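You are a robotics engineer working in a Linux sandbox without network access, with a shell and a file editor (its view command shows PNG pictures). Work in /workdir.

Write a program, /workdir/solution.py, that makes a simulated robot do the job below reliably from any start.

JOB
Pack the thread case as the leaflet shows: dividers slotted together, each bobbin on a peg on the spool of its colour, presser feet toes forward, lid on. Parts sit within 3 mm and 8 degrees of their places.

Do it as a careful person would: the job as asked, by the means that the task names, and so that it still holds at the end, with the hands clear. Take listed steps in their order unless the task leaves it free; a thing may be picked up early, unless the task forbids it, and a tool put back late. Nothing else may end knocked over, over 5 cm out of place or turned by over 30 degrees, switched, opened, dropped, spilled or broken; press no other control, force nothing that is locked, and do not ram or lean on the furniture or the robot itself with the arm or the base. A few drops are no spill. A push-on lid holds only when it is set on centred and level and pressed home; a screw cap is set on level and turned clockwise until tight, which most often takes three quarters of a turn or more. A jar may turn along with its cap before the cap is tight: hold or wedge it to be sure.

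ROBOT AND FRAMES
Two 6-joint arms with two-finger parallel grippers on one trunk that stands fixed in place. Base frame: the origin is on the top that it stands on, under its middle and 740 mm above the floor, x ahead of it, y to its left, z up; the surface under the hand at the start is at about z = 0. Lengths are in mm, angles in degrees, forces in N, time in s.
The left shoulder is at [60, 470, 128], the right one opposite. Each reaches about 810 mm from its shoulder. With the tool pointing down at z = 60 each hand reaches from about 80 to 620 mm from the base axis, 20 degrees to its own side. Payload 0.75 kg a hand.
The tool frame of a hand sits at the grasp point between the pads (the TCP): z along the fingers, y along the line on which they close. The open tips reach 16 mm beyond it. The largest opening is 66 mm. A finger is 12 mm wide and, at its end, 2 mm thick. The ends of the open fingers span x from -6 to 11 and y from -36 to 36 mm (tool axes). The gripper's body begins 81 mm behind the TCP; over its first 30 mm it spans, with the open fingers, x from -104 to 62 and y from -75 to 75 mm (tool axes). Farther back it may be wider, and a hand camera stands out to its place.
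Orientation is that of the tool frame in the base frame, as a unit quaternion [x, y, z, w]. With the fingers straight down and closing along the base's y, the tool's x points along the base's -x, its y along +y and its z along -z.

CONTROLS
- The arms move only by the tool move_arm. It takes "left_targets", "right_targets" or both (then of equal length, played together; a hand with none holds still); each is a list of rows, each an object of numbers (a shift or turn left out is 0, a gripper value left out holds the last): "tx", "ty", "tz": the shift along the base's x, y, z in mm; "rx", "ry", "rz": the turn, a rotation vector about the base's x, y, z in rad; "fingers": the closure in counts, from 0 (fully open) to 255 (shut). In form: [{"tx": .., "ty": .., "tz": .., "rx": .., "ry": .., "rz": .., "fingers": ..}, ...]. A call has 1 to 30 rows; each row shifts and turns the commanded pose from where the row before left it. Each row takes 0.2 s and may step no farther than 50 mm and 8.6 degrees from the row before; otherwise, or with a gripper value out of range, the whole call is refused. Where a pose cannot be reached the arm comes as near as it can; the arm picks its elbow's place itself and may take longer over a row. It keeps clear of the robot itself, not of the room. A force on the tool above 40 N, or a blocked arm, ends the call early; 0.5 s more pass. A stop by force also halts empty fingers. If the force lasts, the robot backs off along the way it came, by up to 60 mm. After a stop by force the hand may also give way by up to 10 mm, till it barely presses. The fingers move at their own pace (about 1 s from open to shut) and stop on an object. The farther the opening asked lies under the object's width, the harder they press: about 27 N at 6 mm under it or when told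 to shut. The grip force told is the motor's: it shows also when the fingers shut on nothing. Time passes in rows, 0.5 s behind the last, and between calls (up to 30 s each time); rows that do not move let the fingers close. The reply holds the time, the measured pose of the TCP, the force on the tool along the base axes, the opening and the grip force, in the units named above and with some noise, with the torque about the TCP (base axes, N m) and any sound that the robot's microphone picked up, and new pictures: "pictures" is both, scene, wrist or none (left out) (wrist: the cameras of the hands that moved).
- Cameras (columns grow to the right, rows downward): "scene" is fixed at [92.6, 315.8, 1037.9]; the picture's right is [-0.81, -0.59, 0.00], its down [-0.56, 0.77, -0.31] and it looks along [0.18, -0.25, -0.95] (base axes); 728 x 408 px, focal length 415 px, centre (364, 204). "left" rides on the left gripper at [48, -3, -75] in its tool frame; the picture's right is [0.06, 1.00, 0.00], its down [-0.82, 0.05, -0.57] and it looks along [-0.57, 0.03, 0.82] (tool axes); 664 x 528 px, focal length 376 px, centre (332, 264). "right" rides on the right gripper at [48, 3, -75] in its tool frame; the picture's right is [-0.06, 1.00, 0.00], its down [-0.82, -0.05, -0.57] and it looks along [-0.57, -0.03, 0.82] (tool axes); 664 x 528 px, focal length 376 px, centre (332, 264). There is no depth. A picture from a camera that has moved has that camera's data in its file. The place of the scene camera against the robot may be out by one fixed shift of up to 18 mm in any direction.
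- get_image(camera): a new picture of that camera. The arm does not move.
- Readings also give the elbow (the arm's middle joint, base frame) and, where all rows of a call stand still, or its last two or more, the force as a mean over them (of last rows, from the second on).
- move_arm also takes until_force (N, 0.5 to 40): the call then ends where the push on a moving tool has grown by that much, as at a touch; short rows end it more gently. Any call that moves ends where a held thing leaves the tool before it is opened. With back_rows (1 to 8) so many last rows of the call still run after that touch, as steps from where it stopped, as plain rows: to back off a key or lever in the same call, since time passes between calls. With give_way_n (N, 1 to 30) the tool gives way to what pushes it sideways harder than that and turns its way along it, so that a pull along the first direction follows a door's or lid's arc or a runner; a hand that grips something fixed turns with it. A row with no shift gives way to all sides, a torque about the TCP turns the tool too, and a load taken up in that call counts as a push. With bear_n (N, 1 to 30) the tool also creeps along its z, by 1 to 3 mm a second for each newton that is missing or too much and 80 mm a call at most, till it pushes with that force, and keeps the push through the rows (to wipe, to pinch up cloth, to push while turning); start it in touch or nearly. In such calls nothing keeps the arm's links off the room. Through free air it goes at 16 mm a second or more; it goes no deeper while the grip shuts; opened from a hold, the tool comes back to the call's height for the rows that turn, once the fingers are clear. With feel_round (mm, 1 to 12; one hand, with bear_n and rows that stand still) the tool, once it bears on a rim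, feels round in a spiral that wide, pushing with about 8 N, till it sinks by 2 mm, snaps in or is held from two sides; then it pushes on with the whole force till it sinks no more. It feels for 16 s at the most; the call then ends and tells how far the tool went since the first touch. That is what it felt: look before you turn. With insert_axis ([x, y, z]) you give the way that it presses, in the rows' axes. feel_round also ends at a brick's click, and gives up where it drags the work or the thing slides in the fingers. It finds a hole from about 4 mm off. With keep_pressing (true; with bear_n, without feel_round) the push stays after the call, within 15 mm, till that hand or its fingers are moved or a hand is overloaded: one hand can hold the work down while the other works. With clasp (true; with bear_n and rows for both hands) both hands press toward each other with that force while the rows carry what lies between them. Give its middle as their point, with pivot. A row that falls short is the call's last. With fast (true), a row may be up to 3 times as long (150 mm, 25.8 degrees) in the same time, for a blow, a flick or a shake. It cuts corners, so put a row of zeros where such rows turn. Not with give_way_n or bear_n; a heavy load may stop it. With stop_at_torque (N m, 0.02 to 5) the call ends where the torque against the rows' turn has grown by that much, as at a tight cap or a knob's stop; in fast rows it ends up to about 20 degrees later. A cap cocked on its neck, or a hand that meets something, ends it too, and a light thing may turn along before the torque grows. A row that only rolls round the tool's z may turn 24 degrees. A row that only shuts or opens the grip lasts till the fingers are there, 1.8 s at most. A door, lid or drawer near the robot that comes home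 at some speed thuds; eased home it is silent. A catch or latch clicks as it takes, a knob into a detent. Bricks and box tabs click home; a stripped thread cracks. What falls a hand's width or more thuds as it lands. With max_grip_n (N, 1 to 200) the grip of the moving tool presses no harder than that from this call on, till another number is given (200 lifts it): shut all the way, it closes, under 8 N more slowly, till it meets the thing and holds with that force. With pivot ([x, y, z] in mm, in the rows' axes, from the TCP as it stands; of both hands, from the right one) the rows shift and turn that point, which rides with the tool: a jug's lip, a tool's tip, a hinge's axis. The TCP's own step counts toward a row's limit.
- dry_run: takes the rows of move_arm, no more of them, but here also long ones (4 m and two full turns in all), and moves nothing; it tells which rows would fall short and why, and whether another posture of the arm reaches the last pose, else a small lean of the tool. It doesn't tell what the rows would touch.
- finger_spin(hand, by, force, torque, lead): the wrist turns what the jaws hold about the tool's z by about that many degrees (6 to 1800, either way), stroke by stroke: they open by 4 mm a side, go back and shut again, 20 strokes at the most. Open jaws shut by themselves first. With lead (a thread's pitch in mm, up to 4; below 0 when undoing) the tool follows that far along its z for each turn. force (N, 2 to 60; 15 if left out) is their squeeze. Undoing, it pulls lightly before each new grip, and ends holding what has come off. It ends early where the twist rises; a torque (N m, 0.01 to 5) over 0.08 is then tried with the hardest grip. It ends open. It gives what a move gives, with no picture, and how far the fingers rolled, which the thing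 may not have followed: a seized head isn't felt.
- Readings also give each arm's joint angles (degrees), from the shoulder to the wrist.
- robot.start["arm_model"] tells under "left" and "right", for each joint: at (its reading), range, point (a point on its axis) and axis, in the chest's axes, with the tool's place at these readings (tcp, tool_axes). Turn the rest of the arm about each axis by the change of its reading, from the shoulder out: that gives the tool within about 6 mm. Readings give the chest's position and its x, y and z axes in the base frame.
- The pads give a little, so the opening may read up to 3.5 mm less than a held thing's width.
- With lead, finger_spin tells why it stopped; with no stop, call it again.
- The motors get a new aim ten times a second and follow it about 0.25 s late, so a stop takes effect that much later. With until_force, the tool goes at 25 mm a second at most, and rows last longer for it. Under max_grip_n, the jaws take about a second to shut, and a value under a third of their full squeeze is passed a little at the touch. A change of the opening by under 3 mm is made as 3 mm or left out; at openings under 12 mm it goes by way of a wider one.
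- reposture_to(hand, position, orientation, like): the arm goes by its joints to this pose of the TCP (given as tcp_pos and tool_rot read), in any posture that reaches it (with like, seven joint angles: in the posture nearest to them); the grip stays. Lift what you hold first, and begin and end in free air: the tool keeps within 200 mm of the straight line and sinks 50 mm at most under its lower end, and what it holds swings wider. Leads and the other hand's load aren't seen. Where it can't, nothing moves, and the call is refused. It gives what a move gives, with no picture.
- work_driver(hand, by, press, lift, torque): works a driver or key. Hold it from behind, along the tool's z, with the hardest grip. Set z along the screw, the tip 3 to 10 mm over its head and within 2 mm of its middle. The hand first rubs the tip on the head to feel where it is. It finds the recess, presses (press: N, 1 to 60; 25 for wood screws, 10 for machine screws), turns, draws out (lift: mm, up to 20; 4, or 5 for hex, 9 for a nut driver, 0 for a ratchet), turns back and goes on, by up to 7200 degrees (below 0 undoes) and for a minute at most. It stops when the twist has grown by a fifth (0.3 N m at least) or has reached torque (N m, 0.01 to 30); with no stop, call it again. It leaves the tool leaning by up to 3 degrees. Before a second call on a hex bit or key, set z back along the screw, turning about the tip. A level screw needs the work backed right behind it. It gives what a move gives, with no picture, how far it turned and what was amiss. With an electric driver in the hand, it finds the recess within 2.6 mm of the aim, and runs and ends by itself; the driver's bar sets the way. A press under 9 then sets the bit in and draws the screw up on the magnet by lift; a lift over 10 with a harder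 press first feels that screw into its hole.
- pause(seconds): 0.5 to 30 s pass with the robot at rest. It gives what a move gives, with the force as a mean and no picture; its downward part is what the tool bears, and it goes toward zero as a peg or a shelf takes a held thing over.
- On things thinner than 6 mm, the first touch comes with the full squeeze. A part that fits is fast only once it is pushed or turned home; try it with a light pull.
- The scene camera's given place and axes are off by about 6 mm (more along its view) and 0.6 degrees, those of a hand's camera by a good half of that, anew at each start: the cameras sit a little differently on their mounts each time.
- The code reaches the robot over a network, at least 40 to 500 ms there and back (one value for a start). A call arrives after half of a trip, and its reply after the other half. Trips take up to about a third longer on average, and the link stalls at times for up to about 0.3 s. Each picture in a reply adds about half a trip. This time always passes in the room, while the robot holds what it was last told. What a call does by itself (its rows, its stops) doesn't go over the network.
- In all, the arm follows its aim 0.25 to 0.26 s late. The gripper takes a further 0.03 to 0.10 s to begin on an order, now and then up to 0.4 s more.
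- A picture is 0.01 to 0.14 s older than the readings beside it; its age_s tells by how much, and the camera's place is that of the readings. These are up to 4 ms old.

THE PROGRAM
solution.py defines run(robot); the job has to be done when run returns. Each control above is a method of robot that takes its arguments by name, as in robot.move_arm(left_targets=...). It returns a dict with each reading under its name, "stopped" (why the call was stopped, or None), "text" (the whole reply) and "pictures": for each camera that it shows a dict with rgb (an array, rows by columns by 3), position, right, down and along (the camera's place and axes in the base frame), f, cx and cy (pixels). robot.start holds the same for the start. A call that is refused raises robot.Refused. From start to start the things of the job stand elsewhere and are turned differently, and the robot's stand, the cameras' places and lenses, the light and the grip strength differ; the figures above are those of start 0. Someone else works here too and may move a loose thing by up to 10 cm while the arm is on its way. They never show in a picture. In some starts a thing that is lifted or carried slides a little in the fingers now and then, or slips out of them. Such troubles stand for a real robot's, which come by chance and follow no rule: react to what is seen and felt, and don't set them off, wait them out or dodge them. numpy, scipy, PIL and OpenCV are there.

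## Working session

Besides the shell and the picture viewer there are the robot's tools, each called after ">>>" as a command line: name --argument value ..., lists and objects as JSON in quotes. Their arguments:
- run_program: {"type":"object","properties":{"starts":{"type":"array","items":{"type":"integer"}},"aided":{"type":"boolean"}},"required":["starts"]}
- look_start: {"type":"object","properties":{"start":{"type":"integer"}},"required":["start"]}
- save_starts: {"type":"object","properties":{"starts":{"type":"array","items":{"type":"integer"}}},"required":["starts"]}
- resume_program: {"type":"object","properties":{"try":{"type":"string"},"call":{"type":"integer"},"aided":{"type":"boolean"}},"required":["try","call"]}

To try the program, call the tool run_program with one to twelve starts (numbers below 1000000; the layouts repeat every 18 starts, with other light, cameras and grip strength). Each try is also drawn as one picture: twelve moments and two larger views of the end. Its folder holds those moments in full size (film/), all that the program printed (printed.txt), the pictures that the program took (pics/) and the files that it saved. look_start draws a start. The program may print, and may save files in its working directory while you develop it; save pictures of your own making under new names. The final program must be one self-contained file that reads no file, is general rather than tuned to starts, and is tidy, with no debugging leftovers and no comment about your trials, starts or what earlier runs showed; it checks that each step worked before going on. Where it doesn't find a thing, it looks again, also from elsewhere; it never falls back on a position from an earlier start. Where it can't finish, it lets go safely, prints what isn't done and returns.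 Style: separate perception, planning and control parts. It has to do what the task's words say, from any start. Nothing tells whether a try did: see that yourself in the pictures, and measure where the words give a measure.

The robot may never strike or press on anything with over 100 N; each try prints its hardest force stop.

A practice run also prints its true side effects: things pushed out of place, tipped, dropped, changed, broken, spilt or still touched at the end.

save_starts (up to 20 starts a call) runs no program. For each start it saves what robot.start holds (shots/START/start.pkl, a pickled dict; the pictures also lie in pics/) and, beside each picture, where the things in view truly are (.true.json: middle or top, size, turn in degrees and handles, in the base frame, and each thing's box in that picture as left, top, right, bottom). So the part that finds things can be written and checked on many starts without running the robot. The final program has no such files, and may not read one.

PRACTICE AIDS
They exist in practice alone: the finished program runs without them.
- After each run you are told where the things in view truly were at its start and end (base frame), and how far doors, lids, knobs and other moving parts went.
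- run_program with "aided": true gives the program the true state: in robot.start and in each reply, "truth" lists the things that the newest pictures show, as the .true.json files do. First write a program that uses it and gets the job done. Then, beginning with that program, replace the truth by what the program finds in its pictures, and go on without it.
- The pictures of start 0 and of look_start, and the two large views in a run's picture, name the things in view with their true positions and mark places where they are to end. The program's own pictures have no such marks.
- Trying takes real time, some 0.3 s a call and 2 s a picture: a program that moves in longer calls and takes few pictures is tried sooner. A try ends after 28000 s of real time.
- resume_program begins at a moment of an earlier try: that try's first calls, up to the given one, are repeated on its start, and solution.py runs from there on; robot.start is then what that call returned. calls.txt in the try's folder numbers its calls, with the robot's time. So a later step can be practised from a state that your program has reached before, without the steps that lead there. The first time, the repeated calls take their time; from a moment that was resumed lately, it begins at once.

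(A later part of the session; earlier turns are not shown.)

```bash
cd /workdir; ls dev; wc -l dev/p[0-9]_*.py
```

```text
__pycache__
build.py
cal.py
ck.py
core.py
dimfit.py
ed.py
ev.py
fing.pkl
fing.py
guard.py
kfit.py
kin.py
lay.py
layouts.pkl
lf.py
lg
mc.py
mcd.py
mkev.py
mont.py
multi.py
p0_geom.py
p1_arm.py
p2_parts.py
p3_edges.py
p4_belief.py
p5_search.py
p6_world.py
p7_plan.py
p8_hand.py
p9_job.py
par.sh
pk.py
plot.py
replay.py
rp.py
rs.py
sfm.py
sfm0.pkl
sfm4.pkl
sh.py
shapes0.py
show.py
sim.py
slides.py
snap.py
st.py
sv.py
t.py
t1.py
t10.py
t11.py
t12.py
t13.py
t14.py
t15.py
t16.py
t17.py
t18.py
t19.py
t2.py
t20.py
t21.py
t22.py
t23.py
t24.py
t25.py
t26.py
t27.py
t27b.py
t28.py
t3.py
t4.py
t5.py
t6.py
t7.py
t8.py
t9.py
tr.py
tr2.py
tr3.py
x_ev.py
x_fine.py
x_guard.py
x_push.py
x_rec.py
x_survey.py
x_tuck.py
x_tuck_tail.py
xlib.py
   175 dev/p0_geom.py
    87 dev/p1_arm.py
   182 dev/p2_parts.py
   225 dev/p3_edges.py
   177 dev/p4_belief.py
   246 dev/p5_search.py
   389 dev/p6_world.py
   271 dev/p7_plan.py
   144 dev/p8_hand.py
   533 dev/p9_job.py
  2429 total
```

```bash
cd /workdir/dev; cat p9_job.py
```

```text
# ============================================================================
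# Control: looking round
# ============================================================================

class Scout:
    """Takes the cameras to where things can be seen. One arm works at a time, while the other is parked."""

    def __init__(self, robot, world, planner):
        self.robot, self.world, self.planner, self.parked = robot, world, planner, set()

    def park(self, hand):
        if hand not in self.parked:
            hand.follow(self.planner.route(hand, heading((250, 560 * hand.sign, 280), 25 * hand.sign, 0), hand.gap))
            self.parked.add(hand)

    def look(self, hand, goal, straight=False):
        """Takes a hand to a pose, open unless it holds something, and gives the view from there."""
        self.park(next(other for other in self.world.hands if other is not hand))
        self.parked.discard(hand)
        gap = None if hand.held else WIDEST
        path = hand.line(hand.tool.pose, goal, 12) if straight else self.planner.route(hand, goal, gap or hand.gap)
        hand.follow(path, gap, picture=True)
        return self.world.hand_view(hand)

    def look_at(self, point, distance, wish=lambda tools: 0, hands=None):
        """A view of a point, by the hand that has the easiest way."""
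        ways = [(*self.planner.vantage(hand, point, distance, wish), hand) for hand in hands or self.world.hands]
        cost, goal, hand = min(ways, key=lambda way: way[0] + 1.5 * (way[2] in self.parked))
        if not np.isfinite(cost):
            raise Setback('no hand has a view of that spot')
        return self.look(hand, goal)

    def look_from(self, thing, way, distance, hands=None):
        """A view of a thing, from a side given in its own axes if that can be."""
        way = thing.pose[:3, :3] @ way
        return self.look_at(thing.pose[:3, 3], distance, lambda tools: 3 * (tools[:, :3, 2] - tools[:, :3, 0]) @ way, hands)

    def two_sides(self, case, distance):
        for way in ((0.5, -0.85, 0), (-0.85, 0.5, 0)):
            yield self.look_from(case, way, distance)

    def look_aslant(self, case, way):
        """A low view of one of the case's long walls."""
        wall, way = apply(case.pose, np.multiply(way, 69) + (0, 0, 12)), case.pose[:3, :3] @ way
        return self.look_at(wall, 240, lambda tools: 12 * (tools[:, :3, 2] - 0.3 * tools[:, :3, 0]) @ way)

    def overhead(self):
        for hand in self.world.hands:
            self.park(hand)
        return self.world.overhead_view(self.robot.get_image(camera='scene')['pictures']['scene'])

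    def sweep(self, hand, across=235):
        """Views along the hand's half of the table."""
        views = []
        for x, pitch in ((440, 12), (380, 0), (220, 0), (60, 0)):
            with contextlib.suppress(Setback):
                goal = self.planner.within_reach(hand, heading((x, across * hand.sign, 327), 0, pitch))
                views.append(self.world.kept(self.look(hand, goal)))
        return views

    def outlooks(self, spot):
        """More and more views to search in, beginning where a thing was last seen."""
        yield []
        if spot is not None:
            yield [self.world.kept(self.look_at(spot, 330))]
        yield [self.overhead()]
        for across in (235, 90):
            for hand in self.world.hands:
                yield self.sweep(hand, across)

    def confirm(self, thing):
        """Takes a close look at a doubtful sighting. Once a whole search has failed, a weaker match will do."""
        world, spot = self.world, apply(thing.pose, thing.kind.shape.middle)
        try:
            view = self.look_at(spot, 165 + 1.3 * thing.kind.shape.radius, lambda tools: 4 * np.abs(tools[:, 2, 0] + 0.45))
            thing.lost = True
            if world.find(thing, [view], world.PASSABLE if thing.elusive else world.CONFIRMED, spot[:2]):
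                return True
        except Setback:
            thing.lost = True
        world.false_leads.append((thing.kind, spot[:2]))
        return False

    def locate(self, thing, views=()):
        """Finds a lost thing, in the given views or else in new ones."""
        new, spot = [], None
        if thing.parent and not views and not thing.elusive:
            spot = thing.pose[:3, 3] * (1, 1, thing.parent is not self.world.table)
        try:
            for more in self.outlooks(spot):
                new += more
                for _ in range(3 if views or new else 0):
                    if not self.world.find(thing, [*views, *new], last_seen=spot):
                        break
                    if self.confirm(thing):
                        thing.elusive = False
                        return
            thing.elusive = True
            raise Setback(f'the {thing.name} is not to be found')
        finally:
            self.world.discard(new)
            self.world.false_leads.clear()


# ============================================================================
# Control: picking parts up and putting them down
# ============================================================================

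class Descent:
    """The last stretch of a held part's way, down into its seat."""

    PECKS = ((0, 0), (0, 0), (1.1, 0), (-1.1, 0), (0, -1.1), (0, 1.1),
             (1.5, 1.5), (-1.5, -1.5), (1.5, -1.5), (-1.5, 1.5), (2.3, 0), (-2.3, 0), (0, -2.3), (0, 2.3))
    WIGGLES = (1.8, 2.6)
    # Row, shift toward the first end, heights of the two ends over the rim, and how widely each of them sways.
    TUCK = np.array([(0, -1.8, 3, 12, 0, 0), (3, -1.8, 1.7, 10.7, 1.5, 1.5), (20, -1.8, -6, 3, 1.5, 1.5),
                     (30, 2.5, -6, 3, 0.7, 1.5), (53, 2.5, -7, -7, 0.3, 1.8), (57, 0, -7, -7, 0, 0)])

    def __init__(self, hand, place, turn):
        self.hand, self.thing, self.kind, self.place, self.turn = hand, hand.held, hand.held.kind, place, turn
        self.final = place is self.thing.place

    @property
    def seat(self):
        return self.place.pose @ self.turn

    def goal(self, height, aside=(0, 0)):
        """The tool pose that has the part at a height over its seat."""
        return pose((*aside, height)) @ self.seat @ inverse(self.thing.local)

    def off(self):
        """Where the part's sole is against the seat."""
        return apply(self.thing.pose - self.seat, self.kind.sole).mean(0)

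    def aim(self):
        """Where to set the part down: if what carries it is a little off, on the side that makes up for that."""
        return np.clip((self.thing.ideal() - self.seat)[:2, 3], -1.5, 1.5) * self.final

    def miss(self):
        return self.off()[:2] - self.aim()

    def line_up(self, tool):
        self.hand.glide(tool)
        self.hand.settle(tool, apply(self.thing.local, self.kind.sole), 1.0)

    def tools_for(self, poses):
        return self.seat @ np.array(poses) @ inverse(self.thing.local)

    def wiggle(self, lip, width):
        """Lowers the part past a lip, rubbing it to and fro so that it finds its way in."""
        beat, fade = 2 * np.pi * np.arange(1, 29), np.minimum(np.arange(27, -1, -1) / 4, 1)
        length = width * (1.8 if self.kind.long else 1)
        x, y, yaw = fade * [length * np.sin(beat / 25), width * np.sin(beat / 6), 0.4 * np.sin(beat / 10)]
        self.hand.trace(self.tools_for([standing(*step) for step in zip(x, y, np.linspace(lip - 3, lip - 7, 28), yaw)]))

    def tuck(self, end=None):
        """Dips one end of a divider into its slot and slides it up to the wall, which leaves room to lower the other end."""
        end, rows = end or -np.sign(self.thing.local[0, 0]), np.arange(self.TUCK[-1, 0] + 1)
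        course = np.transpose([np.interp(rows, self.TUCK[:, 0], column) for column in self.TUCK.T[1:]])
        course[:, 3:] *= np.sin(2 * np.pi * rows / 7)[:, None]
        slope = np.degrees(end / (2 * self.kind.sole[1, 0]))
        tools = self.tools_for([pose((end * shift, (y1 + y2) / 2, self.place.depth + (z1 + z2) / 2),
                                     spin(2, slope * (y1 - y2)) @ spin(1, slope * (z2 - z1))) for shift, z1, z2, y1, y2 in course])
        self.line_up(tools[0])
        self.hand.trace(tools[1:])
        return self.off()[2] < self.place.depth - 4 and self.passes(self.place.lips[1], (0, 0), self.WIGGLES[0])

    def passes(self, lip, aside, width):
        """Takes the part past a lip, wiggling by a width if it catches. The lid tilts unfelt, so it always enters that way."""
        if self.kind is not LID:
            self.hand.glide(self.goal(lip - 7, aside), 4, free=False)
        if width and self.off()[2] > lip - 4:
            self.wiggle(lip, width)
        return self.off()[2] < lip - 4

    def enter(self):
        """Lines the part up and lets it down past all lips. A small one that catches is lifted and tried a little aside."""
        if self.kind in DIVIDERS and self.final:
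            return self.tuck()
        small, top = self.kind.shape.radius < 35, self.place.depth
        for peck, width in [(peck, 0) for peck in self.PECKS] if small else [((0, 0), width) for width in self.WIGGLES]:
            aside = self.seat[:2, :2] @ peck
            self.line_up(self.goal(top + 4, aside))
            if all(self.passes(lip, aside, width) for lip in self.place.lips):
                return True
            top = max(self.place.depth, self.off()[2])
        return False

    def touch_down(self):
        """Sets the part down, again and again till the readings have it on the spot. The lid is pressed home."""
        lead, ground = np.zeros(2), 0
        for within in 0.15 * np.arange(8) + (6 if self.kind.long or not self.final else 1.2 if self.kind.captive else 0.7):
            self.hand.glide(self.goal(ground - 2.5, self.aim() + lead), 5, free=False)
            if self.kind is LID and self.final:
                self.hand.glide(self.goal(-20), 3, free=False)
                self.hand.glide(self.goal(-3), 5, free=False)
            if self.off()[2] > min([6, *np.multiply(self.place.lips, 0.4)]):
                return False
            if np.linalg.norm(self.miss()) < within:
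                return True
            lead, ground = np.clip(lead - 0.4 * self.miss(), -1.2, 1.2), max(self.off()[2], 0)
            self.hand.glide(self.goal(ground + 3.5, self.aim() + lead), free=False)
        return False


class Handler:
    """Moves parts, with a look before and after each step."""

    def __init__(self, world, planner, scout):
        self.world, self.planner, self.scout = world, planner, scout

    def check(self, view, thing, needed=True):
        seen = self.world.measure(view, thing, loose=True)
        if seen is False or needed and not seen:
            thing.lost = True
            raise Setback(f'the {thing.name} is not where it was')

    def watch(self, view, thing, needed=True):
        """Measures what a thing rests on, then the thing itself."""
        if isinstance(thing, Thing):
            self.watch(view, thing.parent, False)
            self.check(view, thing, needed)

    def clear_above(self, thing, grasp):
        """The tool pose of a grasp, raised till the fingertips are just over the part."""
        tool = thing.pose @ grasp
        tips = apply(tool, [(-5, 0, 16), (5, 0, 16)])[:, 2].min()
        return raised(tool, apply(thing.pose, thing.kind.shape.hull)[:, 2].max() - tips + 8)

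    def pick(self, thing, hold):
        hand, grasp, width = hold.hand, hold.grasp, hold.grip.width
        opening = min(width + SPREAD, WIDEST)
        with self.planner.trial(thing.pose @ grasp):
            self.watch(self.scout.look(hand, self.planner.lookout(hand, thing.pose @ grasp)), thing)
            hand.glide(self.clear_above(thing, grasp), 25, gap=opening, picture=True)
            self.watch(self.world.hand_view(hand), thing)
            hand.glide(thing.pose @ grasp)
            hand.settle(thing.pose @ grasp, BITE[None], 1.2, 0.8 if thing.kind.shape.radius < 25 else 0.4)
            hand.shut(thing.kind.force)
            if not width - 4.5 < hand.gap < width + 2.5 or hand.gap < 0.8:
                hand.open(opening)
                raise Setback(f'the fingers did not close well on the {thing.name}')
        self.world.jostled(thing.parent)
        self.world.take_up(hand, thing, grasp)
        hand.glide(raised(hand.tool.pose, 30), 8, free=False)

    def watch_place(self, view, place):
        """Measures what a place is on. Seated dividers, with their sharp edges, tell best where the case is."""
        self.watch(view, place.parent, False)
        for landmark in self.world.known():
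            if landmark.seated() and landmark.kind in DIVIDERS:
                self.world.belief.loosen(landmark, (0.15, 0.15, 0, 0, 0, 0.08))
                self.world.measure(view, landmark)

    def watch_both(self, view, hand, place, wary):
        """Measures the held part and its place in one picture. False if the part seems to have slid in the fingers.

        A divider is seen edge on, which tells too little to judge that.
        """
        edge_on = hand.held.kind in DIVIDERS
        seen = self.world.measure(view, hand.held, loose=wary and not edge_on, wary=True)
        self.watch_place(view, place)
        return edge_on or seen is not False

    def approach(self, hand, place):
        """Brings the held part close over its place, in the turn that suits the hand."""
        thing = hand.held
        for wary in (True, False):
            cost, turn = self.planner.turn_at(hand, place)
            if not np.isfinite(cost):
                raise Setback(f'the {thing.name} cannot be set down as it is held')
            descent = Descent(hand, place, turn)
            if all(self.watch_both(self.scout.look(hand, descent.goal(height), straight), hand, place, wary)
                   for height, straight in ((place.hover, False), (place.depth + 9, True))):
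                return descent
            if wary:
                aside = self.planner.within_reach(hand, descent.goal(place.hover + 35) @ pose((0, 30, 0)))
                self.world.measure(self.scout.look(hand, aside), thing, loose=True)
        if descent.final:
            raise Setback(f'the {thing.name} does not sit in the fingers as it should')
        return descent

    def lower(self, descent, wary):
        """Lets the held part down into its place, and makes sure by feel and by sight that it is there."""
        hand, thing, place = descent.hand, descent.thing, descent.place
        entered = descent.enter()
        for within in (4,) if thing.kind.captive else (1.0, 1.3, 1.8):
            home = entered and descent.touch_down()
            self.world.jostled(thing)
            if place.lips:
                self.world.jostled(place.parent)
            if home and thing.kind.long or not descent.final:
                return
            if not home:
                break
            hand.snap()
            if not self.watch_both(self.world.hand_view(hand), hand, place, wary) and wary:
                break
            if np.linalg.norm(descent.miss()) < within:
                return
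        hand.glide(raised(hand.tool.pose, place.depth + 8 - descent.off()[2]), free=False)
        raise Setback(f'the {thing.name} does not go home')

    def put(self, hand, place, wary=True):
        thing = hand.held
        descent = self.approach(hand, place)
        with self.planner.trial(descent.goal(0)):
            self.lower(descent, wary)
        grasp, opening = inverse(thing.local), self.planner.opening(hand)
        self.world.set_down(thing, place.parent, place.local @ descent.turn)
        hand.open(opening)
        hand.glide(raised(hand.tool.pose, (self.clear_above(thing, grasp) - hand.tool.pose)[2, 3]), 8)
        if thing.kind is LID and descent.final:
            return self.check_lid(thing)
        view = self.scout.look(hand, self.planner.lookout(hand, thing.pose @ grasp))
        self.watch_place(view, place)
        self.check(view, thing)

    def check_lid(self, lid):
        """Measures from two sides how the lid lies on the case."""
        self.world.belief.loosen(lid, *lid.slack())
        for view in self.scout.two_sides(lid.parent, 330):
            self.watch(view, lid)

    def recover(self):
        """After a setback: notes a part that has left the fingers, and gets each hand into free air."""
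        for hand in self.world.hands:
            if hand in self.scout.parked:
                continue
            thing = hand.held
            with contextlib.suppress(Setback):
                if thing:
                    hand.shut(thing.kind.force)
                elif hand.gap < WIDEST - 1:
                    hand.open(max(hand.gap + 4, 13))
            if thing and hand.gap < max(0.8, min(grip.width for grip in thing.kind.grips) - 4.5):
                hand.hold(None)
                self.world.belief.attach(thing, self.world.table)
                thing.lost = True
            if hand.tool.pose[2, 3] < 130:
                with contextlib.suppress(Setback):
                    hand.glide(self.planner.within_reach(hand, raised(hand.tool.pose, 35)), free=False)


# ============================================================================
# The job
# ============================================================================

class Job:
    """Finds the kit, then packs it step by step as the leaflet shows."""

    ATTEMPTS = 10
    SHIFT, TURN = 3, 8

    def __init__(self, robot):
        belief, readings = Belief(), robot.pause(seconds=0.5)
        self.hands = [Hand(robot, side, belief, readings) for side in ('left', 'right')]
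        self.world = World(belief, self.hands)
        self.planner = Planner(self.world)
        self.scout = Scout(robot, self.world, self.planner)
        self.handler = Handler(self.world, self.planner, self.scout)
        self.case, self.lid, self.leaflet = Thing('case', CASE), Thing('lid', LID), Thing('leaflet', LEAFLET)
        self.block = Thing('foot block', BLOCK)
        self.cans = [Thing('oil bottle', OIL), Thing('pin tin', TIN)]
        self.dividers = [Thing('long divider', LONG_DIVIDER)] + [Thing('short divider', SHORT_DIVIDER) for _ in range(2)]
        self.pegs = [Thing('peg', PEG) for _ in range(3)]
        self.spools, self.bobbins, self.feet = ([Thing(f'{colour} {name}', kind) for colour, kind in kinds.items()]
                                                for name, kinds in (('spool', SPOOLS), ('bobbin', BOBBINS), ('foot', FEET)))
        self.holders = [Thing('rack', RACK), Thing('bobbin strip', BOBBIN_STRIP), Thing('peg strip', PEG_STRIP)]
        self.contents = [*self.dividers, *self.spools, *self.pegs, *self.bobbins, self.block, *self.cans, *self.feet]

    def survey(self, retries):
        """Finds the case, learns each arm's errors from views of it, and takes stock of the table.

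        While there are retries, each with other views, a case that does not fit all views well is a setback.
        """
        world, scout, case = self.world, self.scout, self.case
        views = [scout.overhead()]
        world.find_leaflet(self.leaflet, views)
        if world.find(case, views) < world.SURE:
            case.lost = True
            scout.locate(case, views)
        for hand in self.hands:
            ways = np.roll([(0, -hand.sign, 0), (-1, 0, 0), (0, hand.sign, 0)], retries + 1, 0)
            for distance, way in zip((340, 300, 280), ways):
                view = scout.look_from(case, way, distance, [hand])
                if world.measure(view, case, least=0.62 * bool(retries)) is False and retries:
                    raise Setback('the case is not where it was')
                views.append(world.kept(view))
            views += scout.sweep(hand)
        for side in (-1, 1):
            if world.face_case(case, views) < world.PLAIN_LABEL:
                views.append(world.kept(scout.look_aslant(case, (0, side, 0))))
        world.face_case(case, views)
        world.find_leaflet(self.leaflet, views)
        things = [*self.spools, self.block, *self.cans, *self.holders, self.lid, *self.dividers, *self.bobbins, *self.pegs, *self.feet]
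        for thing in [thing for thing in things if world.find(thing, views) < world.SURE]:
            if thing.lost or not scout.confirm(thing):
                with contextlib.suppress(Setback):
                    scout.locate(thing, views)
        world.discard(views)

    def steps(self):
        """The leaflet's steps: parts that are alike, and their places as parent and pose."""
        case, columns = self.case, (-1, 0, 1)
        yield self.dividers[:1], [(case, standing(0, 0, FLOOR))]
        yield self.dividers[1:], [(case, standing(x, 0, FLOOR, 90)) for x in (-WALL, WALL)]
        for spool, column in zip(self.spools, columns):
            yield [spool], [(case, standing(column * BAY, ROW, FLOOR))]
        yield self.pegs, [(spool, standing(0, 0, 41.9)) for spool in self.spools]
        for bobbin, spool in zip(self.bobbins, self.spools):
            yield [bobbin], [(next(peg for peg in self.pegs if peg.place.parent is spool), standing(0, 0, 24.3))]
        yield [self.block], [(case, standing(0, -28.5, FLOOR))]
        for can, column in zip(self.cans, (-1, 1)):
            yield [can], [(case, standing(column * BAY, -ROW, FLOOR))]
        for foot, column in zip(self.feet, columns):
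            yield [foot], [(self.block, standing(column * 19, 0, 28.3))]

    def in_place(self, thing, within=SHIFT):
        if thing not in self.world.known() or not thing.seated():
            return False
        off, shape = inverse(thing.place.local) @ thing.local, thing.kind.shape
        if thing is self.lid:
            return apply(off - np.eye(4), shape.hull)[:, 2].max() < 5.5 and np.linalg.norm(off[:2, 3]) < 4.5
        turn = tilt_of(off) if shape.round else min(np.linalg.norm(step_of(off @ turn)[3:]) for turn in thing.kind.turns)
        share = 1 if thing.kind.captive else within / self.SHIFT + 0.25 * (thing in self.cans)
        return np.linalg.norm(apply(off - np.eye(4), (0, 0, shape.middle[2]))) < share * self.SHIFT and turn < share * self.TURN * 0.7

    def advance(self, thing, attempt):
        """One go at taking a part to its place, or to a stopover on the way. After some failures it is gripped anew."""
        place, hand = thing.place, next((hand for hand in self.hands if hand.held is thing), None)
        if hand is None:
            hold = self.planner.transfer(thing, place)
            if not np.isfinite(hold.cost):
                thing.lost = True
                raise Setback(f'no way to take the {thing.name} to its place')
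            hand, place = hold.hand, hold.place
            self.handler.pick(thing, hold)
        elif attempt % 3 == 2 or thing in self.dividers:
            place = self.planner.refuge(hand)
        self.handler.put(hand, place, wary=attempt % 3 != 1)

    def bring(self, thing, place):
        """Goes on till a part sits in its place, aiming at a good margin at first."""
        thing.place = place
        for attempt in range(self.ATTEMPTS + 1):
            try:
                for needed in (*place.parent.chain(), *(thing.chain() if thing.parent else (*self.holders, thing))):
                    if needed.lost:
                        self.scout.locate(needed)
                if self.in_place(thing, 1.2 + 0.25 * attempt):
                    return self.world.square_up(thing)
                if attempt < self.ATTEMPTS:
                    self.advance(thing, attempt)
            except Setback as setback:
                print(setback)
                self.handler.recover()
        raise Setback(f'the {thing.name} could not be put in its place')

    def fill(self, things, spots):
        """Puts parts that are alike into their places, the hardest to handle first."""
        skyline = max(apply(other.pose, other.kind.shape.hull)[:, 2].max() for other in self.world.things if other.rides_on(self.case))
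        things, places = list(things), [Place(*spot, things[0].kind.lips, skyline) for spot in spots]
        while things:
            costs = np.array([[self.planner.direct(thing, place).cost if len(things) > 1 and not thing.lost else 0
                               for place in places] for thing in things])
            hardest = costs.min(1).argmax()
            self.bring(things.pop(hardest), places.pop(costs[hardest].argmin()))

    def inspect(self):
        """Looks the packed case over from two sides. Gives the parts that are gone, or that stand too far off with their load."""
        verdicts = []
        for view in self.scout.two_sides(self.case, 260):
            self.handler.watch(view, self.case)
            verdicts.append([self.world.measure(view, thing, loose=True) for thing in self.contents])
        for thing, seen in zip(self.contents, zip(*verdicts)):
            thing.lost = thing in (*self.bobbins, *self.cans, *self.feet) and False in seen and True not in seen
        strays = [thing.chain()[1] for thing in self.contents if np.linalg.norm((thing.pose - thing.ideal())[:2, 3]) > 0.72 * self.SHIFT]
        return [thing for thing in self.contents if thing.lost or thing in strays]

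    def pack(self):
        for things, spots in self.steps():
            self.fill(things, spots)
        for _ in range(2):
            try:
                faulty = self.inspect()
                for thing in faulty:
                    self.bring(thing, thing.place)
                if not faulty:
                    break
            except Setback as setback:
                if not all(thing.seated() for thing in self.contents):
                    raise
                print(setback)
                if self.case.lost:
                    self.scout.locate(self.case)
        self.fill([self.lid], [(self.case, standing(0, 0, LEDGE))])

    def wind_up(self):
        """Sets down whatever is still held, clears the hands, and tells what is not done."""
        for hand, _ in itertools.product(sorted(self.hands, key=lambda hand: not hand.held), range(3)):
            try:
                if hand.held:
                    self.handler.put(hand, self.planner.refuge(hand), wary=False)
                self.scout.park(hand)
            except Setback:
                self.handler.recover()
        missing = [thing.name for thing in (*self.contents, self.lid) if not self.in_place(thing)]
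        print('Not in place: ' + ', '.join(missing) if missing else 'The thread case is packed.')


def surveyed_job(robot):
    for retries in (2, 1, 0):
        job = Job(robot)
        try:
            job.survey(retries)
            break
        except Setback as setback:
            print(setback)
            job.case.lost = True
    return job


def run(robot):
    job = surveyed_job(robot)
    try:
        if not job.case.lost:
            job.pack()
    except Setback as setback:
        print(setback)
    job.wind_up()
```

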